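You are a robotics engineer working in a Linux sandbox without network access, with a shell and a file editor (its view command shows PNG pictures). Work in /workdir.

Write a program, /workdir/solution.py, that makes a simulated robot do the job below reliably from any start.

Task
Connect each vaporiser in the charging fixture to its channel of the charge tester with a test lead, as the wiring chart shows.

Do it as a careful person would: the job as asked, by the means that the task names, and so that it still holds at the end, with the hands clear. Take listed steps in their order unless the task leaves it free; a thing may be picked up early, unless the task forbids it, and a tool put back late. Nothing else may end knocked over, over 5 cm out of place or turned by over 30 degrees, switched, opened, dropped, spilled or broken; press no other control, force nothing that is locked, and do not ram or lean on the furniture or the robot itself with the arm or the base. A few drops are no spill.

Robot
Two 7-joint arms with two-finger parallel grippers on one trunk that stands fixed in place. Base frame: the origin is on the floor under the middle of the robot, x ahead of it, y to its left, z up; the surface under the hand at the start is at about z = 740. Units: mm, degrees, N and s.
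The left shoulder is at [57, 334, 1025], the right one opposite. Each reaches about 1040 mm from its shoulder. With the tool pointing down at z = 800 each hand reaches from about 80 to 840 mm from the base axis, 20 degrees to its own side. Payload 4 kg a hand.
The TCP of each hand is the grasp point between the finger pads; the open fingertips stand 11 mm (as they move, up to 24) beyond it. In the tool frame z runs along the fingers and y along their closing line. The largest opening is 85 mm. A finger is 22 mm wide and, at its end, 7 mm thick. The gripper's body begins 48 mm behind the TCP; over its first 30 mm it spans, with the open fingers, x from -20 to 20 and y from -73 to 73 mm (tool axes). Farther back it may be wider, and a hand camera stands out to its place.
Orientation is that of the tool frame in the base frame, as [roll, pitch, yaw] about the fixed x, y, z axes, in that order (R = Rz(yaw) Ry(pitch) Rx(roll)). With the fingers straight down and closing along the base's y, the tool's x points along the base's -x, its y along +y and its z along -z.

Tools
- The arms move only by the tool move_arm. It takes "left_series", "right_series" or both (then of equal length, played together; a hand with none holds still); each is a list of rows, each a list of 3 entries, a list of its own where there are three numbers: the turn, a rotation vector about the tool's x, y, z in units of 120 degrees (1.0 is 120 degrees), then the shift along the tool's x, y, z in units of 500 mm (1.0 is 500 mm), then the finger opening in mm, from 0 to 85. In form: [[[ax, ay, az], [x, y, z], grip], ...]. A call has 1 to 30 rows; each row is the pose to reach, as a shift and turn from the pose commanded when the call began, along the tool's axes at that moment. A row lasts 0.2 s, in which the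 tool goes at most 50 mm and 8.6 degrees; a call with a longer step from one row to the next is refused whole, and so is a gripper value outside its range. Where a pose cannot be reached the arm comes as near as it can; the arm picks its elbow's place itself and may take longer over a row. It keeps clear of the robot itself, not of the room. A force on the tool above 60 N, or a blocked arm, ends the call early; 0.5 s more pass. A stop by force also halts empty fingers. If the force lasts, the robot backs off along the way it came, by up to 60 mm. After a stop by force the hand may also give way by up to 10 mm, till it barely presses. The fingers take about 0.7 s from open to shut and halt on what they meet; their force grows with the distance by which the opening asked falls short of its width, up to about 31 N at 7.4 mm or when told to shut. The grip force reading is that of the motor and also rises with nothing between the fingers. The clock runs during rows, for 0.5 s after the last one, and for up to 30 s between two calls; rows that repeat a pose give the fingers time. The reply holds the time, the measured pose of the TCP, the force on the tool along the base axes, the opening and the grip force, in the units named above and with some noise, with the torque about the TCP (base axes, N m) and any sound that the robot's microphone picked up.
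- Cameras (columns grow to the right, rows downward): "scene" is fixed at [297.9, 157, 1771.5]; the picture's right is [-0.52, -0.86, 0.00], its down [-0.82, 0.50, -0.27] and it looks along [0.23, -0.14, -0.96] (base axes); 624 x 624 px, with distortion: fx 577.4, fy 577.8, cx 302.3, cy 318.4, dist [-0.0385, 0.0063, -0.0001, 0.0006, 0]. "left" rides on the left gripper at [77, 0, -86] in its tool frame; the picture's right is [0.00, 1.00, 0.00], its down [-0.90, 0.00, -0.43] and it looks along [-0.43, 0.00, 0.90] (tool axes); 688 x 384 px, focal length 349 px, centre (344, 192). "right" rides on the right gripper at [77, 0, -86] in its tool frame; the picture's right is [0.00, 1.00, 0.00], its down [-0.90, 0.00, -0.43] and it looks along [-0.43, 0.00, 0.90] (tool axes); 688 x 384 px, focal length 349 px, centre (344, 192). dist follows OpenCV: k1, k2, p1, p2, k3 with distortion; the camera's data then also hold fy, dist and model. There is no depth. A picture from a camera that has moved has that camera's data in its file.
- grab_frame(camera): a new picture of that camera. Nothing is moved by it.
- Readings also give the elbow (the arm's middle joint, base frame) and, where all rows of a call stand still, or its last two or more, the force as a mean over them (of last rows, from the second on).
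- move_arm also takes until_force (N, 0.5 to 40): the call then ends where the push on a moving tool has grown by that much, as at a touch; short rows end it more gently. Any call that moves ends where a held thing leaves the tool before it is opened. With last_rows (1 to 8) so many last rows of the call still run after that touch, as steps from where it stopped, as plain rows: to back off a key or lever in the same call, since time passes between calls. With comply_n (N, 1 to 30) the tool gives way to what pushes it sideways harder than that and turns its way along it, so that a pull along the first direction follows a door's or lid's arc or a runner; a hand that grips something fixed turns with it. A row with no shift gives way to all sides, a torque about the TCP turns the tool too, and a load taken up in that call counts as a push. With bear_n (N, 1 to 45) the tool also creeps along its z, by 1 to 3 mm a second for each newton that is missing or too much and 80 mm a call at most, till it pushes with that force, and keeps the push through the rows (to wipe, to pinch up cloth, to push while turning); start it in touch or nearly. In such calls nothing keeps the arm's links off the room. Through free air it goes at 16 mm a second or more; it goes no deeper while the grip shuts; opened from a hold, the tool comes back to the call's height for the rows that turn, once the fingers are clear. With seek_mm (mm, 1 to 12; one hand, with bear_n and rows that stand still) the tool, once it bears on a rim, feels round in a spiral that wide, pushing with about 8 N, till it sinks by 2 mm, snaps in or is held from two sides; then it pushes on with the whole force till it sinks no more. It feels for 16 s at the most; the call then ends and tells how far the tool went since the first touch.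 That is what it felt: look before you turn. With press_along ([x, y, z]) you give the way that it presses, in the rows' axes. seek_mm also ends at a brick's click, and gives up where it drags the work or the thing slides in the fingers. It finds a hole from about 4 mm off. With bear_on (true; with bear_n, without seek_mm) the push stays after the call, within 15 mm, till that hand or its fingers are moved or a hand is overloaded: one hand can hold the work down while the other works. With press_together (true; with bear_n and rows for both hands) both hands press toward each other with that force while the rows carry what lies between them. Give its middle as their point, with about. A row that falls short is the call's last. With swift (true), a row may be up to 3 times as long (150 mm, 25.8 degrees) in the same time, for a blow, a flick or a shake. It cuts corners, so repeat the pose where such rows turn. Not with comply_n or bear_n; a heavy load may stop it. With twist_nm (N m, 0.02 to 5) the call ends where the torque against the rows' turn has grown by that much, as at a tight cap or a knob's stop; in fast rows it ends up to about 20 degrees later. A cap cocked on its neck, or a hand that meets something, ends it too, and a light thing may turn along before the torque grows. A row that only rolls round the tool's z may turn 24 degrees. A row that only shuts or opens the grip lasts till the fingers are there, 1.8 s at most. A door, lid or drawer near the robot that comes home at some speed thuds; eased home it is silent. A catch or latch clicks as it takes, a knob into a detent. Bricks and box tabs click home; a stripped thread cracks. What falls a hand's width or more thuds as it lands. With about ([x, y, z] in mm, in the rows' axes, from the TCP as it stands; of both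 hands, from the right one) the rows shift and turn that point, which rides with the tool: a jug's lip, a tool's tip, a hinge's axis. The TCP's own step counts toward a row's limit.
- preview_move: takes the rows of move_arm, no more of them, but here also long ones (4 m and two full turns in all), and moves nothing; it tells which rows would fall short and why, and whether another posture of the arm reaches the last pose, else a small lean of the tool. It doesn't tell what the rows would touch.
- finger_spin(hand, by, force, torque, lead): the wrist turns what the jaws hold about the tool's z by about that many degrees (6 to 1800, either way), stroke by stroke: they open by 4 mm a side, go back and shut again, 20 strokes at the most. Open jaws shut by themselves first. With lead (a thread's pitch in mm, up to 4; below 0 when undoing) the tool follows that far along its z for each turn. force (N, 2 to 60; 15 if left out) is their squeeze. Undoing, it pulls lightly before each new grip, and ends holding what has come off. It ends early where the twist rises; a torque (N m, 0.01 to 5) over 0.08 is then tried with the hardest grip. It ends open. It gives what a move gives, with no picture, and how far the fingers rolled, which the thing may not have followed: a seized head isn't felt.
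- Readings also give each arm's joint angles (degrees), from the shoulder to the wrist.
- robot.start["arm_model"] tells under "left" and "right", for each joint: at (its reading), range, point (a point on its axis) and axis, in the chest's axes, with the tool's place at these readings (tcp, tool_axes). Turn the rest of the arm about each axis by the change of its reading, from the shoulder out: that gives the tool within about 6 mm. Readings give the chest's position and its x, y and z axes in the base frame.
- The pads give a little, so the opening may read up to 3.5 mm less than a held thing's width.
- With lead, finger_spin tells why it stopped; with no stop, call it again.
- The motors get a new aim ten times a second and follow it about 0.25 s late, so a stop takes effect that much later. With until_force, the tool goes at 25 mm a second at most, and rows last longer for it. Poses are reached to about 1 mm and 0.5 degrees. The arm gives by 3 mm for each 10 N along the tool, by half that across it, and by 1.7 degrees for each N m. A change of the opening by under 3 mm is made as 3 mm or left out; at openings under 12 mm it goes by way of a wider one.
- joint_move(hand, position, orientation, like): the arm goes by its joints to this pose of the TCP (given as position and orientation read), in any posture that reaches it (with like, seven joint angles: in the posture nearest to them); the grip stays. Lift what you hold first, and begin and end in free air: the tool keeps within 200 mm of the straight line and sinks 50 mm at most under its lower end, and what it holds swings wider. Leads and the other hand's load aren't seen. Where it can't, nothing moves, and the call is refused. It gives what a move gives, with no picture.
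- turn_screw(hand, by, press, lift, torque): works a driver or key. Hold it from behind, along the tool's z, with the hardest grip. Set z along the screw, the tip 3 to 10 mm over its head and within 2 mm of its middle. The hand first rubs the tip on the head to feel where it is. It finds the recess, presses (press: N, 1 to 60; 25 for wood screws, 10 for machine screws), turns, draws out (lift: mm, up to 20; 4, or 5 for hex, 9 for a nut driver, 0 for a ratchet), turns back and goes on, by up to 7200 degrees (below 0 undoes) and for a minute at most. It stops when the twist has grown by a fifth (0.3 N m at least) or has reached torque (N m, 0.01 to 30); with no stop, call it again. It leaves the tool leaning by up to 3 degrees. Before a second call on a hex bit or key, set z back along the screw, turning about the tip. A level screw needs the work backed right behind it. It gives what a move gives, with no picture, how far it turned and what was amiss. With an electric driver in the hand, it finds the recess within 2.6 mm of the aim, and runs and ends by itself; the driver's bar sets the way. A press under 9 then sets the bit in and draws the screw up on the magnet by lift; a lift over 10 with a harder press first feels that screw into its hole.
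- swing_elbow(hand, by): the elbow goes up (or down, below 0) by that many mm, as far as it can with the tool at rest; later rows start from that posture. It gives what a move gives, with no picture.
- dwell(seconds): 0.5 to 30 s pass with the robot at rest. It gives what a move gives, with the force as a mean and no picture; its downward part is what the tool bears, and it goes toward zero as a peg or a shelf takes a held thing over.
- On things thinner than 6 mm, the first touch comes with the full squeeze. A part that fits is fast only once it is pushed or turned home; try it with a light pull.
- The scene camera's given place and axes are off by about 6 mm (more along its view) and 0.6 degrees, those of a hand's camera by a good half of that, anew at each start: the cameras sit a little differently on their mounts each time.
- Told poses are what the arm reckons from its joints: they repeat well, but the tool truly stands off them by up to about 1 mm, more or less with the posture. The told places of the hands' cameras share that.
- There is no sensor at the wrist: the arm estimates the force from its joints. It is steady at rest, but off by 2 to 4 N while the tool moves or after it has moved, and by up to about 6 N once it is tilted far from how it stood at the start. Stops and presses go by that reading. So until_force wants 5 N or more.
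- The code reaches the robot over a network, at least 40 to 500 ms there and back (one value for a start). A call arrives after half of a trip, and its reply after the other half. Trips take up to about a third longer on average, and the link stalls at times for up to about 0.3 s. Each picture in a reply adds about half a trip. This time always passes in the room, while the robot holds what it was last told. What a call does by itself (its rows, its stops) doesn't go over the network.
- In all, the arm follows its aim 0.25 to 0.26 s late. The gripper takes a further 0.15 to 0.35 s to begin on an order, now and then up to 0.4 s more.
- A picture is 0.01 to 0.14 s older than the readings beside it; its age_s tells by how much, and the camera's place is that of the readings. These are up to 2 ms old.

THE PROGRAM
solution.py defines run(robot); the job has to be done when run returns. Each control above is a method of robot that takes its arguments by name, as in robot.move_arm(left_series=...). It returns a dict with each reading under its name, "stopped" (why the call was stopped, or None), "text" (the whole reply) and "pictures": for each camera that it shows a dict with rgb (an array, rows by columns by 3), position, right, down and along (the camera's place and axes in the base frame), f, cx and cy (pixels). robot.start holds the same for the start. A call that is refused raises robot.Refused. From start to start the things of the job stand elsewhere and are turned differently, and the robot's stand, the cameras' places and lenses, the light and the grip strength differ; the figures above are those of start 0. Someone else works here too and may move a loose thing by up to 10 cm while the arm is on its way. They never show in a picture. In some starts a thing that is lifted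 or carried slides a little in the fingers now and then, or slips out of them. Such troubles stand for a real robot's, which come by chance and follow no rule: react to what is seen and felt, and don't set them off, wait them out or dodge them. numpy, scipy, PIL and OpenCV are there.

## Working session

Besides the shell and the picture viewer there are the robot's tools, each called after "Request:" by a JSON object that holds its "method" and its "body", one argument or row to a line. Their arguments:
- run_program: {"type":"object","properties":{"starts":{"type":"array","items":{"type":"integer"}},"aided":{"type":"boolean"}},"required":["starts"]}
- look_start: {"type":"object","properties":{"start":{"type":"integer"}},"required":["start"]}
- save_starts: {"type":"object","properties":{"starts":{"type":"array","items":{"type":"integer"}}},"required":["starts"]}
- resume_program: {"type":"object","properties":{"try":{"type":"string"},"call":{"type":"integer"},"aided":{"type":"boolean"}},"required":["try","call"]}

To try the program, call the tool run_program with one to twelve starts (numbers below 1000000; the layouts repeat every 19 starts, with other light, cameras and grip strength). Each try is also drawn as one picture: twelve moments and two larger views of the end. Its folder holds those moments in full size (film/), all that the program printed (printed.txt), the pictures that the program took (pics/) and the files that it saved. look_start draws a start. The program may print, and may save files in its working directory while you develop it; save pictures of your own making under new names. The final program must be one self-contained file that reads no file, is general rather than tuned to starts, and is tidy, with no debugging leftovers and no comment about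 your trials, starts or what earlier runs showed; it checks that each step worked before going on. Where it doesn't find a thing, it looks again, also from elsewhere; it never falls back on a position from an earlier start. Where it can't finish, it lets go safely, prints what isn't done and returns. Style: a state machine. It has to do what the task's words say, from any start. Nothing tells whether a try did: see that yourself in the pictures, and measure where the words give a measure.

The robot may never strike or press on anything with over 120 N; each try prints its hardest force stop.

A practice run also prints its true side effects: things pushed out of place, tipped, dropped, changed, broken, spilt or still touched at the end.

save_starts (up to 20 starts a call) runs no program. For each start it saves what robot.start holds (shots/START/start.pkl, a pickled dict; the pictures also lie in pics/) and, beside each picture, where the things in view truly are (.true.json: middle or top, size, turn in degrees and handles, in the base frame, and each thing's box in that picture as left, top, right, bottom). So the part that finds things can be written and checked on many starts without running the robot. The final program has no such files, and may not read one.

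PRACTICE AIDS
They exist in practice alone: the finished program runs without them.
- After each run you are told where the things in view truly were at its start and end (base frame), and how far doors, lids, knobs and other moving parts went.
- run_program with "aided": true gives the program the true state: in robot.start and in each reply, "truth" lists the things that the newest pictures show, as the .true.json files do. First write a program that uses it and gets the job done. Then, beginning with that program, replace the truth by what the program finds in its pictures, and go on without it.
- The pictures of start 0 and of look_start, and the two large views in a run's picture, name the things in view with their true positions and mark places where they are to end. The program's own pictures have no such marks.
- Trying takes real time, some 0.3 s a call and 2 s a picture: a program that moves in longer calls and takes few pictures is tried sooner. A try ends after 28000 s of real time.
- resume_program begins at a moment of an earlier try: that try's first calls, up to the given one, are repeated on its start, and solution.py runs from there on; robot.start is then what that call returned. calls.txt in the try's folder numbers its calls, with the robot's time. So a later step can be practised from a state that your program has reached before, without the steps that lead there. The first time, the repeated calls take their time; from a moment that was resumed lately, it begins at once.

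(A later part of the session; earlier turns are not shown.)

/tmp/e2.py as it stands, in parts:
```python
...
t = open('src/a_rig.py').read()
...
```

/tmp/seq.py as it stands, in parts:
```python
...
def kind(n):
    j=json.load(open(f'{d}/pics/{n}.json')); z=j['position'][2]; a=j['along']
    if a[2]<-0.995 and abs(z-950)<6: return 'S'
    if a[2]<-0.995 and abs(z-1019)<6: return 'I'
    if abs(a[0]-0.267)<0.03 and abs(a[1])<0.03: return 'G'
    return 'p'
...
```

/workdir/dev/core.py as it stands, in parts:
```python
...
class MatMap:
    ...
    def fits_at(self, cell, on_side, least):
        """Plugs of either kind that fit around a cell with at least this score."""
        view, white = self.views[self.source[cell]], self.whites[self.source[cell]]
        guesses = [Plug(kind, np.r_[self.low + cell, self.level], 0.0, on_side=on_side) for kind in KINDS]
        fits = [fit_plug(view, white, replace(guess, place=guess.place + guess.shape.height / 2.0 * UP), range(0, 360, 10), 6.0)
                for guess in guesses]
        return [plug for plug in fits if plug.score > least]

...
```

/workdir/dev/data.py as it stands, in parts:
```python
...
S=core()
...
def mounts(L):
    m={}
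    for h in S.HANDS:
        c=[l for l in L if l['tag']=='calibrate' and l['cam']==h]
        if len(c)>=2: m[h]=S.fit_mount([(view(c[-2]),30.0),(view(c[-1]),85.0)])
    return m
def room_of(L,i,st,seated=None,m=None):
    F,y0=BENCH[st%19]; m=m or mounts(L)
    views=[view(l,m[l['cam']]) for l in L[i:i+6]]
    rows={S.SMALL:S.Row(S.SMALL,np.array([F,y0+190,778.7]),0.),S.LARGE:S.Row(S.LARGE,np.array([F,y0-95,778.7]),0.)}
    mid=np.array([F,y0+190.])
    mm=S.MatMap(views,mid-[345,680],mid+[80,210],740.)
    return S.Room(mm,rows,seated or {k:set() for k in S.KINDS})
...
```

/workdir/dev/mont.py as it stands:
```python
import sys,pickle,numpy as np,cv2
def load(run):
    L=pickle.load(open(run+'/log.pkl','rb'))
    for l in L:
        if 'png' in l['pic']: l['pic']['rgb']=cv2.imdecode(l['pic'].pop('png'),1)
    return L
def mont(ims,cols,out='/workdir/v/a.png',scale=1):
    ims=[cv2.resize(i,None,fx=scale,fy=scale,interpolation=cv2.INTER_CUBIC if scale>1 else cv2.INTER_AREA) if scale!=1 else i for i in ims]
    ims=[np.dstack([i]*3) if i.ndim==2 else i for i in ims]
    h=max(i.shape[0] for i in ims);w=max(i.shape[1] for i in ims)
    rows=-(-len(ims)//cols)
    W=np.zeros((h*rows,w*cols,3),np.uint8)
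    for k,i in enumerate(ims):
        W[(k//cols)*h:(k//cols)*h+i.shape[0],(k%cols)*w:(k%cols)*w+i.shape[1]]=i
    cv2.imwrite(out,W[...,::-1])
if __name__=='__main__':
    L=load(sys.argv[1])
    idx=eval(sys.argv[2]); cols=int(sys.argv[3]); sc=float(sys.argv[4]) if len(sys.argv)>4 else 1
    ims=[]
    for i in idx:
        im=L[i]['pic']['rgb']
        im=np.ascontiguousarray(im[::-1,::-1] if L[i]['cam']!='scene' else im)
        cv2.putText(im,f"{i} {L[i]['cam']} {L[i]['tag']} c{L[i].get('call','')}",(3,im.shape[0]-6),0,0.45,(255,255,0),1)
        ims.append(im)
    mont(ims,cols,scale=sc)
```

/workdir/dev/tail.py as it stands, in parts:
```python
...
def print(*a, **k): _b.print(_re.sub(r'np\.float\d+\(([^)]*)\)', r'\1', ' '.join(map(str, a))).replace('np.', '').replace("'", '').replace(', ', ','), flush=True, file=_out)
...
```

```bash
cd /workdir && cat src/d_leads.py; cat dev/r122.sh; cat /tmp/v58.py
```

```text
# ---------------------------------------------------------------- leads on the mat

RELIEF = 9.0            # length of the sleeve behind a plug's body
CABLE = 3.5
CABLE_LENGTH = 420.0    # from sleeve to sleeve
SPAN = CABLE_LENGTH + 2.0 * RELIEF + (SMALL.length + LARGE.length) / 2.0     # between the plugs of a taut lead


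@dataclass(eq=False)
class Plug:
    """A level plug; its place is the middle of its body and its heading that of its nose."""
    kind: Kind
    place: np.ndarray
    heading: float
    score: float = 0.0
    on_side: bool = False

    @property
    def shape(self):
        """Its measures as it lies."""
        kind = self.kind
        return replace(kind, width=kind.height, height=kind.width, nose_width=kind.socket[1] - 2.3) if self.on_side else kind

    def point(self, ahead, left=0.0):
        return self.place + np.multiply.outer(ahead, unit(self.heading)) + np.multiply.outer(left, unit(self.heading + 90.0))

    @property
    def tail(self):
        return self.point(-self.kind.length / 2.0 - RELIEF)


def unhidden(view):
    """Pixels that the hand's own fingers leave free."""
    tip, half = fingertip(view.opening), view.opening / 2.0
    corners = view.project(view.tool.to_base([[-11, -half, tip], [-11, half, tip], [11, 0, tip]]))
    rows, columns = np.indices(view.rgb.shape[:2])
    return (rows < corners[2, 1] - 4) | ((columns > corners[0, 0] + 1) & (columns < corners[1, 0] - 1))


def against_mat(view):
    """Each pixel's red, green and blue as multiples of the green mat's, which fills most of the view."""
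    smooth = cv2.GaussianBlur(view.rgb.astype(np.float32), (0, 0), 0.6) + 6.0
    middle = smooth[20:240, 190:500].reshape(-1, 3)
    tint = middle[:, 1] / middle[:, 0]
    low, high = np.percentile(tint, [50, 80])
    return smooth / np.median(middle[(tint >= low) & (tint <= high)], axis=0)


def whiteness(view):
    """0 on the mat and 1 on a lead or any other pale thing, also where it is so bright that its tint is lost."""
    red, green, _ = cv2.split(against_mat(view))
    pale = np.clip((np.log(red / green) - 0.07) / 0.2, 0.0, 1.0) * np.clip((green - 0.3) / 0.2, 0.0, 1.0)
    glaring = (cv2.GaussianBlur(view.rgb[..., 0].astype(np.float32), (0, 0), 0.6) - 225.0) / 22.0
    return np.maximum(pale, np.minimum(glaring, 1.0))


def bareness(view):
    """Where the view shows the bare mat, lit or shaded."""
    red, green, blue = cv2.split(cv2.blur(against_mat(view), (3, 3)))
    return (np.abs(np.log(red / green)) < 0.2) & (np.abs(np.log(blue / green)) < 0.15) & (green > 0.35)


def plug_probes(kind, slant):
    """Points (ahead, left, up, from the body's middle) that must look white (+) or not (-), with weights.
    `slant` is the direction from the camera, in the same axes, per unit of depth."""
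    half_length, half_width = kind.length / 2.0, kind.width / 2.0
    swell = 0.36 * kind.height * np.abs(slant)
    long, wide, tip = half_length + swell[0], half_width + swell[1], half_length + kind.nose + abs(slant[0])
    groups = []

    def add(weight, aheads, lefts):
        points = np.array([(a, side * left, 0.0) for a in aheads for left in lefts for side in (-1.0, 1.0)])
        groups.append(np.c_[points, np.full(len(points), weight / len(points))])

    body = np.linspace(2.0 - half_length, half_length - 2.0, 7)
    add(0.15, body, [0.5 * half_width])
    add(0.3, body, [wide - 1.0])
    add(-0.3, body, [wide + 1.0])
    add(0.12, [1.0 - long], [4.2, half_width - 1.5])
    add(-0.2, [-long - 1.0, -long - 4.0], [4.6, half_width - 1.0])
    add(0.12, -half_length - np.array([3.0, 7.0, 11.0, 14.0]), [0.5])
    add(0.2, [tip - 1.0, tip - 3.5], [1.0, kind.nose_width / 2.0 - 1.5])
    add(-0.16, [tip + 1.0], [1.0, kind.nose_width / 2.0 - 1.5])
    add(-0.08, [tip + 4.0], [0.5])
    return np.concatenate(groups)


def fit_plug(view, white, guess, turns, reach):
    """The plug that best fits a whiteness image, of those so far turned and shifted from a guess. A perfect fit scores 1."""
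    def best_of(plug, turns, shifts):
        best = replace(plug, score=-9.0)
        for heading in plug.heading + turns:
            axes = np.array([unit(heading), unit(heading + 90.0), UP])
            ray = axes @ (plug.place - view.place)
            probes = plug_probes(plug.shape, ray[:2] / -ray[2])
            places = plug.place + np.array([(a, b, 0.0) for a in shifts for b in shifts]) @ axes
            seen = values_at(white, view.project(places[:, None] + probes[:, :3] @ axes))
            scores = 1.0 - np.abs(seen - (probes[:, 3] > 0)) @ np.abs(probes[:, 3])
            if scores.max() > best.score:
                best = replace(plug, place=places[scores.argmax()], heading=heading, score=scores.max())
        return best

    plug = best_of(guess, np.asarray(turns, float), np.arange(-reach, reach + 0.1, 1.0))
    plug = best_of(plug, np.arange(-6.0, 6.1, 2.0), np.arange(-1.5, 1.6, 0.5))
    return best_of(plug, np.arange(-1.5, 1.6, 0.5), np.arange(-0.6, 0.61, 0.2))


def skew(view, plug):
    """By how many degrees the sides of a plug, seen from above, are turned from its heading."""
    grey, half_length, reach = view.rgb.mean(axis=2), plug.kind.length / 2.0, plug.kind.width / 2.0 + 4.0
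    aheads, lefts = np.mgrid[2.0 - half_length:half_length - 3.0:0.5, -reach:reach:0.25]

    def sharpness(turn):
        points = replace(plug, heading=plug.heading + turn).point(aheads, lefts)
        return np.square(np.diff(values_at(grey, view.project(points)).mean(axis=0))).sum()

    return max(np.arange(-10.0, 10.1, 0.5), key=sharpness)


def overhang(view, plug):
    """How far behind this place a plug's body ends in a view from above; NaN if no plug is there."""
    kind = plug.kind
    behinds, lefts = np.mgrid[-10.0:9.0:0.25, -kind.width / 2.0 - 2.0:kind.width / 2.0 + 2.1:0.5]
    widths = 0.5 * values_at(whiteness(view), view.project(plug.point(-kind.length / 2.0 - behinds, lefts))).sum(axis=1)
    body = np.median(widths[:24])
    return behinds[np.argmax(np.r_[widths[:-1], 0.0] < 0.78 * body), 0] if body > 0.6 * kind.width else np.nan


def held_outline(kind):
    """A plug's tip, and the two edges that bound it as the hand camera sees it: (ahead, left, up) from its middle."""
    half = kind.length / 2.0
    return np.array([[half + kind.nose, 0.0, 0.0], [half + kind.nose - 1.8, 0.0, kind.socket[1] / 2.0 - 1.4],
                     [0.5 - half, 0.0, 0.5 - kind.height / 2.0]])


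def fit_held_plug(views, kind, inside, tilt):
    """How a plug has moved in the fingers, from how far it reaches in views over different parts of the mat:
    its shift along the tool's x and z and the dip of its nose, and by how much its ends look out of place.
    None if its ends aren't seen."""
    camera, steps = views[0].tool.to_tool(views[0].place), np.arange(0.0, 45.0, 0.25)
    tints = [np.log(red / green) for red, green, _ in (cv2.split(against_mat(view)) for view in views)]

    def seen_end(way, lefts):
        points = inside + np.multiply.outer(steps, [-way, 0.0, 0.0])[:, None] + np.multiply.outer(lefts, [0.0, 1.0, 0.0])
        tint = np.min([values_at(image, view.project(view.tool.to_base(points))) for view, image in zip(views, tints)], axis=0)
        end = np.argmax(tint[:-10].mean(axis=1) < 0.5 * np.median(tint[:24]))
        return way * steps[end] if end > 0 and abs(tint[end + 6:end + 10].mean()) < 0.09 else np.nan

    def misses(change):
        rays = inside + [change[0], 0.0, change[1]] + held_outline(kind)[1:] @ Pose(inside, 0.0, tilt + change[2]).matrix - camera
        ends = inside[0] - camera[0] - rays[:, 0] * (inside[2] - camera[2]) / rays[:, 2]
        return np.r_[(ends - seen) / 0.4, change / [2.0, 2.5, 15.0]]

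    seen = np.array([seen_end(1.0, [-1.5, 0.0, 1.5]), seen_end(-1.0, np.array([-1.0, 1.0]) * (kind.width / 2.0 - 2.0))])
    if np.isnan(seen).any():
        return None
    return optimize.least_squares(misses, np.zeros(3)).x, 0.4 * np.abs(misses(np.zeros(3))).max()


def disc(width):
    return cv2.getStructuringElement(cv2.MORPH_ELLIPSE, (width, width))


def wider_than(mask, width):
    """The parts of a mask that a disc of this width fits into."""
    return cv2.morphologyEx(mask.astype(np.uint8), cv2.MORPH_OPEN, disc(width)) > 0


class MatMap:
    """Top view of the mat at one millimetre a cell, pieced together from views that look down on it."""

    def __init__(self, views, low, high, level):
        self.low, self.level = np.array(low, float), level
        cells = np.moveaxis(np.mgrid[low[0]:high[0], low[1]:high[1]], 0, -1)
        self.points = np.dstack([cells, np.full(cells.shape[:2], level + 2.5)])
        self.views, self.whites = views, [whiteness(view) for view in views]
        layers, faults = [], []
        for view, white in zip(views, self.whites):
            red = cv2.GaussianBlur(view.rgb[..., 0].astype(np.float32), (0, 0), 0.6)
            shine = red / (cv2.medianBlur(view.rgb[..., 0].copy(), 31) + 5.0)
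            layer = view.sample(np.dstack([white, shine, bareness(view), unhidden(view)]), self.points)
            layers.append(np.nan_to_num(layer))
            faults.append(np.where(layer[..., 3] > 0.99, np.abs(view.project(self.points)[..., 1] - 135.0), np.inf))
        self.source = np.argmin(faults, axis=0)
        self.seen = np.isfinite(np.min(faults, axis=0))
        layer = np.take_along_axis(np.array(layers), self.source[None, ..., None], axis=0)[0] * self.seen[..., None]
        self.white, self.shine, self.bare = layer[..., 0], layer[..., 1], layer[..., 2] > 0.5

    def extent(self):
        """The cells within the mat's outline."""
        joined = ~wider_than(~wider_than(self.bare, 7), 25)
        joined &= joined.sum(axis=0) > 0.45 * self.seen.sum(axis=0)
        outline = cv2.convexHull(max(blobs(joined, 1), key=len).astype(np.int32))
        return cv2.fillConvexPoly(np.zeros(self.bare.shape, np.uint8), outline, 1) > 0

    def at(self, layer, points):
        cells = np.asarray(points)[..., :2] - self.low
        return ndimage.map_coordinates(layer.astype(np.float32, copy=False), [cells[..., 0], cells[..., 1]], order=1)

    def cell(self, points):
        """Index of the cells nearest to these points."""
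        return tuple(np.clip(np.round(points[..., :2] - self.low).astype(int), 0, np.array(self.seen.shape) - 1).T)

    def covered_by(self, plugs):
        """The cells on which plugs that stand above the mat appear."""
        cameras, covered = np.array([view.place for view in self.views])[self.source], np.zeros(self.seen.shape, bool)
        for plug in plugs:
            sight = self.points + (cameras - self.points) * (plug.place[2] - self.level) / (cameras[..., 2:] - self.level)
            covered |= np.linalg.norm((sight - plug.place)[..., :2], axis=2) < plug.kind.length / 2.0 + 2.0
        return covered

    def headroom(self, heights, points):
        """The least height of these points over the raised cells of a layer of heights."""
        under = heights[self.cell(points)]
        return np.min(points[:, 2] - self.level - under, where=under > 0.0, initial=np.inf)

    def clutter(self, plug):
        """How high leads lie in each cell, with this plug left out."""
        kind, white = plug.shape, (self.white > 0.5).astype(np.uint8)
        view = self.views[self.source[self.cell(plug.place)]]
        corners = [plug.point(a * (kind.length / 2.0 + RELIEF), b * (kind.width / 2.0 + 1.2)) + c * kind.height / 2.0 * UP
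                   for a, b, c in itertools.product((-1, 1), repeat=3)]
        cells = view.meet(view.project(corners), UP, self.level + 2.5)[:, :2] - self.low
        cv2.fillConvexPoly(white, cv2.convexHull(np.round(16.0 * cells[:, ::-1]).astype(np.int32)), 0, shift=4)
        return np.where(wider_than(white, 9), LARGE.height, CABLE * cv2.medianBlur(white, 3))

    def plugs(self, where):
        """The plugs that lie in these cells, best fits first."""
        depth = cv2.distanceTransform(((self.white > 0.5) & self.seen).astype(np.uint8), cv2.DIST_L2, 5)
        depth = cv2.GaussianBlur(depth, (0, 0), 2.0) * where
        peaks = np.argwhere((depth == ndimage.maximum_filter(depth, 9)) & (depth > 3.2) & (depth < 16.0))
        fits, tried = [], []
        for cell in sorted(map(tuple, peaks), key=lambda cell: -depth[cell]):
            near = self.low + cell
            known = tried + [plug.place[:2] for plug in fits if plug.score > 0.85]
            if len(tried) < 60 and all(np.linalg.norm(place - near) > 8.0 for place in known):
                tried.append(near)
                fits += self.fits_at(cell, False, 0.55) if depth[cell] > 4.2 else []
                fits += self.fits_at(cell, True, 0.8) if depth[cell] < 6.0 else []
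        plugs = []
        for plug in sorted(fits, key=lambda plug: -plug.score):
            if all(np.linalg.norm(plug.place - other.place) > 12.0 for other in plugs):
                plugs.append(plug)
        return [self.right_way_round(plug, [other for other in plugs if other.kind is not plug.kind]) for plug in plugs]

    def right_way_round(self, plug, mates):
        """Beside another cable a plug may fit as well back to front; then its own cable tells which way it points."""
        source = self.source[self.cell(plug.place)]
        turned = fit_plug(self.views[source], self.whites[source], replace(plug, heading=plug.heading + 180.0), (-12, 0, 12), 6.0)
        if not mates or turned.score < plug.score - 0.15:
            return plug
        cost = self.trace(turned, mates).min()
        return turned if cost < 300.0 and cost < 0.5 * self.trace(plug, mates).min() else plug

    def fits_at(self, cell, on_side, least):
        """Plugs of either kind that fit around a cell with at least this score."""
        view, white = self.views[self.source[cell]], self.whites[self.source[cell]]
        guesses = [Plug(kind, np.r_[self.low + cell, self.level], 0.0, on_side=on_side) for kind in KINDS]
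        fits = [fit_plug(view, white, replace(guess, place=guess.place + guess.shape.height / 2.0 * UP), range(0, 360, 10), 6.0)
                for guess in guesses]
        return [plug for plug in fits if plug.score > least]

    def trace(self, plug, ends):
        """Follows every smooth white line from a plug for the length of a cable.
        Returns, for each of the plugs `ends`, the cost of the best way there."""
        stride, turns = 3.0, np.array([0.0, 3.5, -3.5, 8.0, -8.0, 14.0, -14.0, 22.0, -22.0])
        ridge = cv2.GaussianBlur(self.white * np.clip((self.shine - 1.05) / 0.45, 0.3, 1.0), (0, 0), 0.8)
        ridge = np.minimum(ridge / 0.8, 1.0)
        places, headings, costs = plug.tail[None, :2], np.array([plug.heading + 180.0]), np.zeros(1)
        results = np.full(len(ends), np.inf)
        for count in range(1, int((CABLE_LENGTH + 25.0) / stride)):
            parents = np.repeat(np.arange(len(costs)), len(turns))
            turn = np.tile(turns, len(costs))
            headings = headings[parents] + turn
            places = places[parents] + stride * np.c_[np.cos(np.radians(headings)), np.sin(np.radians(headings))]
            costs = costs[parents] + 1.0 - self.at(ridge, places) + (turn / 18.0) ** 2
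            order = np.argsort(costs)[:6000]
            keys = np.round(np.c_[places[order] / 1.2, headings[order] / 6.0]) @ [1e6, 1e3, 1.0]
            keep = order[np.sort(np.unique(keys, return_index=True)[1])[:1200]]
            places, headings, costs = places[keep], headings[keep], costs[keep]
            if count * stride > CABLE_LENGTH - 60.0:
                for k, end in enumerate(ends):
                    gaps = end.tail[:2] - places
                    length = count * stride + gaps @ unit(end.heading)[:2]
                    total = (costs + (np.linalg.norm(gaps, axis=1) / 2.5) ** 2 + (wrap(headings - end.heading) / 20.0) ** 2
                             + 12.0 * np.log1p(((length - CABLE_LENGTH) / 12.0) ** 2))
                    results[k] = min(results[k], total.min())
        return results
#!/bin/bash
cd /workdir && ./build 1 ${1:-9} ${2:-6} && cat >> solution.py <<'F'
_RESUME = ('056_start122', 18, 'survey')
def _AFTER(s): s.seated = {SMALL: {4, 3, 2}, LARGE: {2, 4, 3}}
F
from data import *
d=sys.argv[1]; L=load(d); T=[]
for l in L:
    if l['tag'] in ('survey','pick','inspect') and l['cam']=='left' and l['truth']:
        ts=[t for t in l['truth'] if t['name']=='small plug' and t['centre'][2]<760 and t['centre'][0]>420]
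        if not ts: continue
        v=view(l); x,y=v.project(np.array(ts[0]['centre'])).astype(int)
        if 60<x<628 and 60<y<300 and l['tag']!='inspect':
            print(l['call'],l['tag'],{k:ts[0][k] for k in ts[0] if k in('centre','yaw','tilt')})
            im=cv2.resize(v.rgb[y-60:y+60,x-40:x+40],None,fx=3,fy=3,interpolation=cv2.INTER_CUBIC); cv2.putText(im,str(l['call']),(3,20),0,0.7,(255,255,0),2); T.append(im)
mont(T[:6],6)
```

```bash
cd /workdir && cat /tmp/ed.py; cat dev/tail.py; ls runs | tail -5; tail -60 runs/058*/log.txt | cut -c1-220
```

```text
def edit(path, pairs):
    t = open(path).read()
    for a, b in pairs:
        assert t.count(a) == 1, (path, t.count(a), a)
        t = t.replace(a, b)
    open(path, 'w').write(t)
def between(path, a, b, new):
    t = open(path).read(); assert t.count(a) == 1, (t.count(a), a); i = t.index(a); j = t.index(b, i + 1)
    open(path, 'w').write(t[:i] + new + t[j:])

# ---- debug tail (development only)
import builtins as _b, re as _re
_out = open('log.txt', 'w')
def print(*a, **k): _b.print(_re.sub(r'np\.float\d+\(([^)]*)\)', r'\1', ' '.join(map(str, a))).replace('np.', '').replace("'", '').replace(', ', ','), flush=True, file=_out)
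def _f(a): return np.round(np.asarray(a, float), 1).tolist()
def _pp(p): return '%s y%.0f t%.0f r%.0f' % (_f(p.place), p.yaw, p.tilt, p.roll)
def _near(truth, name, place):
    c = [t for t in truth or [] if t['name'] == name]
    if not c: return None
    t = min(c, key=lambda t: np.linalg.norm(np.array(t['centre']) - place))
    return _f(np.array(t['centre']) - place), round(t['yaw'] + 90), t.get('tilt')
import io as _io
_AFTER = lambda s: None
_RESUME = None; _snaps = []; _rooms = []; _base = [0]
class _P(_pk.Pickler):
    def persistent_id(s, o):
        if isinstance(o, Kind): return ('kind', o.name, o.height)
        if isinstance(o, type) and globals().get(o.__name__) is o and o.__module__ == Job.__module__: return ('cls', o.__name__)
        if isinstance(o, Room): return ('room', o._idx)
class _U(_pk.Unpickler):
    def persistent_load(s, p):
        if p[0] == 'kind': return next(k for k in globals().get('_ALLKINDS', KINDS) if k.name == p[1] and k.height == p[2])
        if p[0] == 'cls': return globals()[p[1]]
        views, low, high, level, rows, seated = _U(_io.BytesIO(s.rooms[p[1]])).load()
        for v in views: v.rgb = cv2.imdecode(v.rgb, 1)
        return Room(MatMap(views, low, high, level), rows, seated)
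def _dumps(o): b = _io.BytesIO(); _P(b).dump(o); return b.getvalue()
_ri = Room.__init__
def _room_init(s, m, rows, seated):
    import copy
    _ri(s, m, rows, seated); s._idx = len(_rooms); vs = [copy.copy(v) for v in m.views]
    for v in vs: v.rgb = cv2.imencode('.png', v.rgb)[1]
    _rooms.append(_dumps((vs, m.low, m.low + m.seen.shape, m.level, rows, seated)))
Room.__init__ = _room_init
def _snap(s, name):
    _snaps.append((s.rig.robot.n, name, _dumps(({k: v for k, v in s.__dict__.items() if k != 'rig'}, s.rig.mount, s.rig.opening))))
def _restore(s):
    snaps, rooms = _pk.load(open('/workdir/runs/%s/snaps.pkl' % _RESUME[0], 'rb'))
    n, name, blob = [x for x in snaps if x[0] == _RESUME[1] and (len(_RESUME) < 3 or x[1] == _RESUME[2])][0]
    u = _U(_io.BytesIO(blob)); u.rooms = rooms; d, s.rig.mount, s.rig.opening = u.load(); s.__dict__.update(d); s.rig.robot.n = n
    _AFTER(s)
    return getattr(s, _RESUME[3] if len(_RESUME) > 3 else name)
class _Job(Job):
    def work(s):
        R = s.rig.robot
        state = _restore(s) if _RESUME else s.begin
        while state is not None:
            R.tag = name = state.__name__
            _snap(s, name)
            if name == 'survey' and (len(s.seated[LARGE]) >= _LEADS or s.surveys >= _SURVEYS): break
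            t = _tm.time(); state = state()
            if name not in ('release', 'begin', 'find_bench', 'calibrate', 'read_wiring', 'survey') and (name, state and state.__name__) not in (('insert', 'release'), ('clear_up', 'inspect'), ('inspect', 'survey'), ('lift', 'gauge'), ('gauge', 'insert'), ('make_room', 'choose'), ('rake', 'inspect'), ('carry', 'insert')): print('[%d] %.0fs %s -> %s' % (R.n, R.last['clock'], name, state and state.__name__), s.note(name), flush=True)
    def note(s, name):
        R = s.rig.robot
        if name == 'find_sockets': return [(_f(r.middle), round(r.heading, 1)) for r in s.rows.values()]
        if name == 'choose' and s.lead and s.open_links and s.grasps: return s.lead.sure, s.make_way, [(_pp(g.pose), g.opening, round(g.cost)) for g in s.grasps.values() if g]
        if name == 'make_room': return _f(s.stroke[0].place), _pp(s.stroke[1]), s.stroke[2]
        if name == 'pick': return [(g and (_pp(g.pose), g.opening, round(g.plug.score, 2))) for g in s.grasps.values()], [s.rig.width(k.hand) for k in s.grasps]
        return ''
    def set_down(s, kind, wanted, anchor):
        spot = super().set_down(kind, wanted, anchor); print('    set_down', kind.name, _f(spot), 'anchor', _f(anchor)); return spot
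    def gauge(s):
        R = s.rig.robot; was = dict(s.holds); _fits.clear(); r = super().gauge()
        for k, h in was.items():
            f = [x for kk, x in _fits if kk is k]
            if f: print('    G', k.name[0], 't%d r%d' % (h.tilt, h.roll), [x and round(float(x[1]), 1) for x in f], _f(f[-1][0]) if len(f) == 3 and f[-1] else '', _DBG and len(f) == 3 and (s.rig.look(k.hand) and _near(R.truth, k.name + ' plug', s.rig.pose(k.hand).to_base(h.inside))) or '')
        return r
    def put_back(s):
        print('    put_back widths', [s.rig.width(h) for h in HANDS]); r = super().put_back(); print('    ends', [_f(e) for e in s.ends.values()], [_pp(s.rig.pose(h)) for h in HANDS]); return r
    def push_home(s, kind, up, left):
        ok = super().push_home(kind, up, left)
        p = s.rig.pose(kind.hand); c = p.to_base(s.holds[kind].inside) - s.rows[kind].socket(s.link[kind])
        if not ok or up or left: print('    push', kind.name, up, left, ok, 'plug-socket', _f(c), 'tilt %.1f' % p.tilt, _f(s.rig.force(kind.hand)), 'w', s.rig.width(kind.hand), str(s.rig.reading['stopped'])[:70], s.rig.reading.get('heard'))
        return ok
    def take(s, grasps):
        r = super().take(grasps)
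        if r: print('    take failed', [k.name for k in r], [(_f(s.rig.pose(k.hand).place - g.pose.place)) for k, g in grasps.items()], 'widths', s.rig.robot.widths[-3:])
        return r
_fits = []; _fh = fit_held_plug
def fit_held_plug(views, kind, *a):
    r = _fh(views, kind, *a); _fits.append((kind, r)); return r
_pair = pair_plugs
def pair_plugs(*a):
    leads = _pair(*a)
    print('    leads', [([(int(p.place[0]), int(p.place[1]), round(p.score, 2)) + ('^',) * p.on_side for p in l.plugs.values()], l.sure) for l in leads])
    return leads
_tow = Room.plan_tow
def _pt(s, held, stuck):
    r = _tow(s, held, stuck); print('    tow', held.kind.name, 'stuck', _f(stuck.place), [x if x is None else _f(x) for x in r]); return r
Room.plan_tow = _pt
_os = Job.odd_sockets
def _odd(s, view, kind):
    r = _os(s, view, kind)
    if r: print('    DOUBT', kind.name, [i for _, i in r], 'seated', sorted(s.seated[kind]), _f([overhang(view, s.seat(kind, i)) for i in range(5)]), [skew(view, s.seat(kind, i)) for _, i in r])
    return r
Job.odd_sockets = _odd
_move = Rig.move
def _mv(s, paths, *a, **k):
    ok = _move(s, paths, *a, **k)
    if not ok and not s.reading['stopped'] and not k.get('until_force'): print('    SHORT', {h: (_pp(s.pose(h)), _pp(p[-1] if isinstance(p, list) else p), s.reading[h + '_joint angles']) for h, p in paths.items()})
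    return ok
Rig.move = _mv
if _DBG == 2:
    _pg = Room.plan_grasp
    def _pg2(s, plug, to_tow=False, close_up=None):
        g = _pg(s, plug, to_tow, close_up)
        if g and close_up and g.cost < 1:
            t = float(np.random.default_rng(int(plug.place[0] * 7)).choice([-10, -5, 0, 8, 14, 20])); spot = plug.point(-plug.kind.setback)
            p = Pose(spot, g.pose.yaw, t); p = p.shifted(spot - p.to_base([0.0, 0.0, fingertip(g.opening)]))
            low = p.to_base([(x, 0, fingertip(plug.kind.width)) for x in (-9.0, 9.0)])[:, 2].min()
            g = Grasp(plug, p.shifted((s.level + 0.7 - low) * UP), g.opening, 0)
        return g
    Room.plan_grasp = _pg2
def run(robot):
    R = _Rec(robot)
    t = _tm.time()
    try: _Job(R).work()
    finally: R.save(); _pk.dump((_snaps, _rooms), open('snaps.pkl', 'wb')); print('real', round(_tm.time() - t))
055_start121
055_start122
056_start122
057_start122
058_start122
    leads [([(398,331,0.99),(407,-126,0.96)],True_),([(476,352,0.82,^),(475,-100,0.92)],True_)]
[27] 419s choose -> pick (True_,False_,[([475.6,350.1,765.2] y76 t0 r0,18.0,0),([474.4,-97.0,765.2] y-70 t0 r0,27.0,0)])
[39] 435s pick -> lift ([([476.2,352.5,765.2] y78 t0 r0,18.0,0.81),([474.1,-97.6,765.2] y-71 t0 r0,27.0,0.88)],[7.9,16.9])
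[41] 437s lift -> clear_up 
[41] 437s clear_up -> put_back 
    put_back widths [7.9,16.9]
    ends [[476.1,355.2,750.4],[476.0,-107.5,745.3]] [[507.4,353.7,867.9] y90 t0 r40,[475.8,-104.8,876.7] y-90 t0 r0]
[54] 462s put_back -> clear_up 
    leads [([(398,332,1.0),(407,-126,0.95)],True_),([(475,-108,0.93)],False)]
[67] 473s choose -> pick (False,False_,[([475.3,-104.5,765.2] y-87 t0 r0,27.0,0)])
[78] 490s pick -> tow ([([475.3,-105.0,765.2] y-87 t0 r0,27.0,0.84)],[16.9])
    tow large stuck [591.7,334.0,744.7] [[290.5,-96.0,894.7],[525.7,239.8,744.7]]
    set_down large [317.0,-100.0,744.7] anchor [525.7,239.8,744.7]
[85] 506s tow -> clear_up 
    leads [([(398,332,0.99),(407,-126,0.97)],False_),([(315,-102,0.94)],False)]
[97] 515s choose -> pick (False,False_,[([318.5,-99.7,765.2] y-130 t0 r0,27.0,0)])
[106] 529s pick -> tow ([([320.2,-100.9,765.2] y-134 t0 r0,27.0,0.87)],[16.9])
    tow large stuck [591.7,339.2,744.7] [[329.2,-115.5,894.7],[534.2,239.6,744.7]]
    set_down large [329.0,-115.0,744.7] anchor [534.2,239.6,744.7]
[113] 545s tow -> clear_up 
real 222
```

```bash
cd /workdir && cat src/a_rig.py; sed -n 1,60p src/c_bench.py; cat dev/data.py
```

```text
"""Connects each vaporiser to its channel of the charge tester with a test lead, as the wiring chart shows.

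The left hand works the small plugs and the vaporisers, the right hand the large plugs and the tester.
Everything is found with the hand cameras. The states of `Job` run in this order:

    begin, find_bench, calibrate, find_sockets, read_wiring
    for each lead:
        survey, make_room (rake), choose, pick (tow), lift (tug, part)
        for each of its plugs: gauge, insert, release
        clear_up (put_back, unplug), inspect (press_again)
    finish

States in brackets are entered only when needed. Lengths are in mm, angles in degrees and forces in N.
"""
import itertools
import math
from dataclasses import dataclass, replace

import cv2
import numpy as np
from scipy import ndimage, optimize
from scipy.spatial.transform import Rotation

HANDS = ("left", "right")
SIDE = {"left": 1.0, "right": -1.0}
UP = np.array([0.0, 0.0, 1.0])

# Hand camera as drawn: its place in the tool frame, and its right, down and along axes.
CAMERA_PLACE = np.array([77.0, 0.0, -86.4])
CAMERA_AXES = np.array([[0.0, 1.0, 0.0], [-0.90256, 0.0, -0.43056], [-0.43056, 0.0, 0.90256]])
CAMERA_LEAN = 25.5


# ---------------------------------------------------------------- geometry

def unit(heading):
    """Level unit vector for a heading in degrees."""
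    return np.array([math.cos(math.radians(heading)), math.sin(math.radians(heading)), 0.0])


def heading_of(vector):
    return math.degrees(math.atan2(vector[1], vector[0]))


def wrap(angle):
    return (angle + 180.0) % 360.0 - 180.0


@dataclass
class Pose:
    """A tool pose. At zero angles the fingers point down and the camera looks ahead along +x;
    yaw turns that view, tilt swings the fingers toward it and roll swings them to its left."""
    place: np.ndarray
    yaw: float = 0.0
    tilt: float = 0.0
    roll: float = 0.0

    def __post_init__(self):
        self.place = np.array(self.place, float)

    @property
    def matrix(self):
        turn = Rotation.from_euler("ZXY", [self.yaw, self.roll, -self.tilt], degrees=True)
        return turn.as_matrix() @ np.diag([-1.0, 1.0, -1.0])

    def to_base(self, point):
        return self.place + np.asarray(point) @ self.matrix.T

    def to_tool(self, point):
        return (np.asarray(point) - self.place) @ self.matrix

    def shifted(self, by):
        return Pose(self.place + by, self.yaw, self.tilt, self.roll)

    def toward(self, other, share):
        mine, its = (np.r_[p.place, p.yaw, p.tilt, p.roll] for p in (self, other))
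        mix = mine + share * (its - mine)
        return Pose(mix[:3], *mix[3:])


def wrist_yaw(hand, heading):
    """The heading as an angle within the turning range of that wrist."""
    middle = 115.0 * SIDE[hand]
    return middle + wrap(heading - middle)


class View:
    """A picture with the place and axes of the camera that took it."""

    def __init__(self, rgb, place, axes, focal, centre, tool=None, opening=None):
        self.rgb, self.place, self.axes, self.focal, self.centre = rgb, place, axes, focal, centre
        self.tool, self.opening = tool, opening

    def project(self, points):
        local = (np.asarray(points, float) - self.place) @ self.axes.T
        return self.centre + self.focal * local[..., :2] / np.maximum(local[..., 2:], 1e-3)

    def rays(self, pixels):
        flat = (np.asarray(pixels, float) - self.centre) / self.focal
        return np.concatenate([flat, np.ones_like(flat[..., :1])], -1) @ self.axes

    def meet(self, pixels, normal, offset):
        """Where the pixels' rays meet the plane normal . x = offset."""
        rays = self.rays(pixels)
        return self.place + rays * ((offset - self.place @ normal) / (rays @ normal))[..., None]

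    def sample(self, image, points):
        """Values of an image of this view at points in space; NaN outside the picture."""
        pixels = self.project(points).astype(np.float32)
        return cv2.remap(image.astype(np.float32), pixels[..., 0], pixels[..., 1], cv2.INTER_LINEAR,
                         borderMode=cv2.BORDER_CONSTANT, borderValue=(np.nan,) * 4)


# ---------------------------------------------------------------- the robot

REST = np.array([430.0, 190.0, 1085.0])
REST_JOINTS = [5.0, 15.0, -27.0, 82.0, 7.0, 84.0, 150.0]


class Rig:
    """Moves, grips and looks in terms of base-frame poses."""

    def __init__(self, robot):
        self.robot = robot
        self.reading = robot.start
        self.opening = {hand: 85.0 for hand in HANDS}
        self.mount = {hand: (CAMERA_PLACE, CAMERA_AXES) for hand in HANDS}

    def pose(self, hand):
        matrix = Rotation.from_euler("xyz", self.reading[hand + "_orientation"], degrees=True).as_matrix()
        turn = Rotation.from_matrix(matrix @ np.diag([-1.0, 1.0, -1.0]))
        yaw, roll, lean = turn.as_euler("ZXY", degrees=True)
        return Pose(self.reading[hand + "_position"], wrist_yaw(hand, yaw), -lean, roll)

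    def force(self, hand):
        return np.array(self.reading[hand + "_wrist_force"], float)

    def width(self, hand):
        return self.reading[hand + "_gripper_width"]

    def heard(self, sound):
        return sound in str(self.reading.get("heard") or "")

    def settle(self):
        self.reading = self.robot.dwell(seconds=0.5)

    def move(self, paths, step=45.0, hold=0, **options):
        """Takes each named hand through its pose or list of poses. True if all of them got there."""
        paths = {hand: path if isinstance(path, list) else [path] for hand, path in paths.items()}
        trail = {hand: [self.pose(hand)] for hand in paths}
        for leg in range(max(map(len, paths.values()))):
            ends = {hand: (trail[hand][-1], path[min(leg, len(path) - 1)]) for hand, path in paths.items()}
            rows = max(self._rows_between(a, b, step) for a, b in ends.values())
            for hand, (a, b) in ends.items():
                trail[hand] += [a.toward(b, k / rows) for k in range(1, rows + 1)]
        trail = {hand: poses[1:] + poses[-1:] * hold for hand, poses in trail.items()}
        while all(trail.values()):
            series = {hand: self._rows(hand, poses) for hand, poses in trail.items()}
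            count = min(map(len, series.values()))
            series = {hand + "_series": rows[:count] for hand, rows in series.items()}
            self.reading = self.robot.move_arm(**series, **options)
            if self.reading["stopped"] or not all(self.is_at(hand, poses[count - 1]) for hand, poses in trail.items()):
                return False
            trail = {hand: poses[count:] for hand, poses in trail.items()}
        return True

    def is_at(self, hand, pose):
        now = self.pose(hand)
        turn = Rotation.from_matrix(now.matrix.T @ pose.matrix).magnitude()
        return np.linalg.norm(now.place - pose.place) < 15.0 and math.degrees(turn) < 6.0

    def trim(self, poses):
        """Takes out what is left of the miss after a longer move."""
        for _ in range(2):
            off = {hand: pose for hand, pose in poses.items() if np.abs(self.pose(hand).place - pose.place).max() > 0.35}
            if off:
                self.move(off)

    def rest(self, hand):
        """Brings a raised hand to its resting place, with the arm in its usual posture."""
        place = REST * [1.0, SIDE[hand], 1.0]
        try:
            self.reading = self.robot.joint_move(hand=hand, position=place.tolist(), orientation=[180.0, 0.0, 180.0],
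                                                 like=REST_JOINTS)
        except self.robot.Refused:
            self.move({hand: Pose(place)})

    def contorted(self, hand):
        joints = self.reading[hand + "_joint angles"]
        return abs(joints[2]) > 85.0 or abs(joints[4]) > 100.0 or joints[5] < 0.0

    @staticmethod
    def _rows_between(a, b, step):
        turn = abs(a.yaw - b.yaw) ** 2 + (abs(a.tilt - b.tilt) + abs(a.roll - b.roll)) ** 2
        return max(1, math.ceil(np.linalg.norm(a.place - b.place) / step), math.ceil(math.sqrt(turn) / 7.0))

    def _rows(self, hand, poses):
        """Rows for as many of the poses as one call can hold."""
        now, rows = self.pose(hand), []
        for pose in poses[:30]:
            turn = Rotation.from_matrix(now.matrix.T @ pose.matrix).as_rotvec(degrees=True) / 120.0
            shift = now.to_tool(pose.place) / 500.0
            if max(np.linalg.norm(turn), np.linalg.norm(shift)) > 1.0:
                break
            rows.append([turn.tolist(), shift.tolist(), float(self.opening[hand])])
        return rows

    def grip(self, openings):
        """Sets finger openings with the arms at rest."""
        self.opening.update(openings)
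        series = {hand + "_series": [[[0, 0, 0], [0, 0, 0], float(width)]] for hand, width in openings.items()}
        self.reading = self.robot.move_arm(**series)

    def look(self, hand):
        picture = self.robot.grab_frame(camera=hand)["pictures"][hand]
        pose, (place, axes) = self.pose(hand), self.mount[hand]
        centre = np.array([picture["cx"], picture["cy"]], float) - 0.5
        return View(np.asarray(picture["rgb"]), pose.to_base(place), axes @ pose.matrix.T, picture["f"], centre,
                    pose, self.width(hand))


def camera_pose(place, yaw, lean):
    """The tool pose that puts the hand camera at a place, looking `lean` degrees up from straight down."""
    pose = Pose(place, yaw, lean - CAMERA_LEAN)
    return pose.shifted(-pose.matrix @ CAMERA_PLACE)


# ---------------------------------------------------------------- fixture, tester and chart

@dataclass(frozen=True)
class Kind:
    """A kind of plug with its row of sockets, and the hand that works it."""
    name: str
    hand: str
    length: float        # of the plug's body
    width: float
    height: float
    nose: float          # length of the metal nose
    nose_width: float
    pitch: float         # between sockets
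    socket: tuple        # width and height of a socket's rim
    housing: tuple       # half length and height of what holds the sockets
    setback: float       # the fingers take the body this far behind its middle


SMALL = Kind("small", "left", 24.0, 13.0, 8.0, 7.0, 8.5, 48.0, (11.3, 5.3), (132.0, 53.0), 2.0)
LARGE = Kind("large", "right", 26.0, 17.0, 9.0, 9.0, 12.0, 42.0, (14.5, 6.8), (117.0, 82.0), 4.0)
KINDS = (SMALL, LARGE)
OTHER = {SMALL: LARGE, LARGE: SMALL}
BENCH_HEIGHT = 740.0
SOCKET_HEIGHT = 40.0
SOCKET_SHADE = 1.3      # seen from above, a socket's dark opening appears this far below its axis
LINE = 64
HUES = {"red": 0.0, "yellow": 48.0, "green": 130.0, "blue": 222.0}


@dataclass
class Row:
    """Five sockets side by side, counted from the left; plugs go in along the heading."""
    kind: Kind
    middle: np.ndarray
    heading: float

    def socket(self, index):
        return self.middle + np.multiply.outer(2.0 - np.asarray(index), self.kind.pitch * unit(self.heading + 90.0))

    def patch(self, index, across, up):
        """Points on the face around a socket, as the rows and columns of an upright picture."""
        return self.socket(index) + across[None, :, None] * unit(self.heading - 90.0) + up[:, None, None] * UP

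    @property
    def mat(self):
        return self.middle[2] + SOCKET_SHADE - SOCKET_HEIGHT


def colour_masks(rgb):
    """A mask for each strong colour, once the palest things in the picture are made neutral."""
    smooth = cv2.blur(rgb, (3, 3)).astype(np.float32) / 255.0
    pale = smooth.min(axis=2)
    white = smooth[pale >= np.percentile(pale, 98)].mean(axis=0)
    hue, saturation, value = cv2.split(cv2.cvtColor(smooth * (white.mean() / white), cv2.COLOR_RGB2HSV))
    return {name: (np.abs(wrap(hue - wanted)) < 13.0) & (saturation > 0.48) & (value > 0.2)
            for name, wanted in HUES.items()}


import sys,glob,numpy as np,cv2,importlib.util
sys.path.insert(0,'/workdir/dev')
from mont import load,mont
np.set_printoptions(suppress=True,linewidth=200,precision=2)
def core():
    src=''.join(open(f).read() for f in sorted(glob.glob('/workdir/src/*.py')))
    open('/workdir/dev/core.py','w').write(src)
    import core as c
    return c
S=core()
BENCH={0:(607,0),1:(507,0),2:(557,-100),3:(657,-50),4:(607,-50),5:(507,-100),6:(607,100),7:(657,50),8:(607,100),9:(557,-50),10:(507,-50),11:(657,50),12:(607,-50),13:(607,-50),14:(657,0),15:(507,50),16:(657,0),17:(557,50),18:(657,-50)}
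RUNS={int(r.split('start')[1]):r for r in sorted(glob.glob('/workdir/runs/009_*')+glob.glob('/workdir/runs/010_*')+glob.glob('/workdir/runs/011_*'))}
class Fake:
    def __init__(s,l): s.start=l['state']; s.l=l
    def grab_frame(s,camera): return {'pictures':{camera:s.l['pic']}}
def view(l,mount=None):
    rig=S.Rig(Fake(l))
    if mount is not None: rig.mount[l['cam']]=mount
    v=rig.look(l['cam']); v.pose=rig.pose(l['cam']); v.width=rig.width(l['cam']); v.hand=l['cam']
    return v
def up(im): return np.ascontiguousarray(im[::-1,::-1])
def mounts(L):
    m={}
    for h in S.HANDS:
        c=[l for l in L if l['tag']=='calibrate' and l['cam']==h]
        if len(c)>=2: m[h]=S.fit_mount([(view(c[-2]),30.0),(view(c[-1]),85.0)])
    return m
def room_of(L,i,st,seated=None,m=None):
    F,y0=BENCH[st%19]; m=m or mounts(L)
    views=[view(l,m[l['cam']]) for l in L[i:i+6]]
    rows={S.SMALL:S.Row(S.SMALL,np.array([F,y0+190,778.7]),0.),S.LARGE:S.Row(S.LARGE,np.array([F,y0-95,778.7]),0.)}
    mid=np.array([F,y0+190.])
    mm=S.MatMap(views,mid-[345,680],mid+[80,210],740.)
    return S.Room(mm,rows,seated or {k:set() for k in S.KINDS})
def show_room(room,plugs=()):
    mm=room.map
    im=np.dstack([mm.white*255,np.maximum(mm.white*255,room.floor*70),np.maximum(mm.white*255,room.heights*2)]).astype(np.uint8)
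    for p in plugs:
        c=(p.place[:2]-mm.low); cv2.circle(im,(int(c[1]),int(c[0])),12,(255,0,0) if p.kind is S.SMALL else (255,255,0),1)
    return up(im)
def show_room(room,plugs=()):
    mm=room.map; w=mm.white*160
    im=np.dstack([w,np.maximum(w,room.floor*70),w]).astype(np.uint8)
    im[...,2]=np.where(room.heights>0,120+room.heights,im[...,2]); im[...,0]=np.where(room.heights>100,255,im[...,0]); im[~mm.seen]//=2
    for p in plugs:
        c=(p.place[:2]-mm.low); cv2.circle(im,(int(c[1]),int(c[0])),12,(255,0,0) if p.kind is S.SMALL else (255,255,0),1)
    return up(im)
```

```bash
cd /workdir && cat py; cat > /tmp/os.py <<'F'
from data import *
import pickle
d=sys.argv[1]; L=load(d)
idx=[i for i,l in enumerate(L) if l['tag']=='survey']
m=mounts(load('runs/056_start122')) if glob.glob('runs/056_start122') else None
print(m and list(m))
for k in range(0,len(idx),6):
    i=idx[k]
    room=room_of(L,i,122,m=m or {h:(S.CAMERA_PLACE,S.CAMERA_AXES) for h in S.HANDS}); mm=room.map
    ts=[t for l in L[i:i+6] for t in (l['truth'] or []) if t['name']=='small plug' and t['centre'][2]<760 and t.get('tilt',0)>45]
    if not ts: continue
    c=np.array(ts[0]['centre'])
    depth = cv2.distanceTransform(((mm.white > 0.5) & mm.seen).astype(np.uint8), cv2.DIST_L2, 5)
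    depth = cv2.GaussianBlur(depth, (0, 0), 2.0)
    cell=mm.cell(c); sub=depth[cell[0]-12:cell[0]+13,cell[1]-12:cell[1]+13]
    print(L[i]['call'],c,'depth max',sub.max(),'floor',room.floor[cell],[(p.kind.name,round(p.score,2),round(p.heading)) for p in mm.fits_at(cell,True,0.3)],[(p.kind.name,round(p.score,2)) for p in mm.fits_at(cell,False,0.3)])
F
./py /tmp/os.py runs/058_start122; ./py /tmp/os.py runs/057_start122; ./py /tmp/os.py runs/056_start122
```

```text
#!/bin/bash
PYTHONPATH=/workdir/dev:$PYTHONPATH exec python3 "$@"
['left', 'right']
20 [476. 353. 746.] depth max 4.080753 floor True [('small', np.float64(0.82), 76), ('large', np.float64(0.75), 78)] [('small', np.float64(0.64)), ('large', np.float64(0.52))]
60 [471. 350. 746.] depth max 3.807128 floor True [('small', np.float64(0.85), 90), ('large', np.float64(0.86), 90)] [('small', np.float64(0.63)), ('large', np.float64(0.45))]
90 [399. 332. 744.] depth max 6.4378004 floor True [('small', np.float64(0.78), 90), ('large', np.float64(0.78), 92)] [('small', np.float64(0.99)), ('large', np.float64(0.67))]
['left', 'right']
20 [476. 353. 746.] depth max 4.168183 floor True [('small', np.float64(0.85), 76), ('large', np.float64(0.77), 78)] [('small', np.float64(0.66)), ('large', np.float64(0.49))]
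54 [471. 348. 746.] depth max 3.725232 floor True [('small', np.float64(0.83), 80), ('large', np.float64(0.85), 80)] [('small', np.float64(0.62)), ('large', np.float64(0.45))]
88 [470. 351. 746.] depth max 3.6713846 floor True [('small', np.float64(0.81), 80), ('large', np.float64(0.82), 82)] [('small', np.float64(0.61)), ('large', np.float64(0.51))]
118 [463. 274. 747.] depth max 3.6304286 floor True [('small', np.float64(0.89), 58), ('large', np.float64(0.8), 57)] [('small', np.float64(0.62)), ('large', np.float64(0.46))]
['left', 'right']
```

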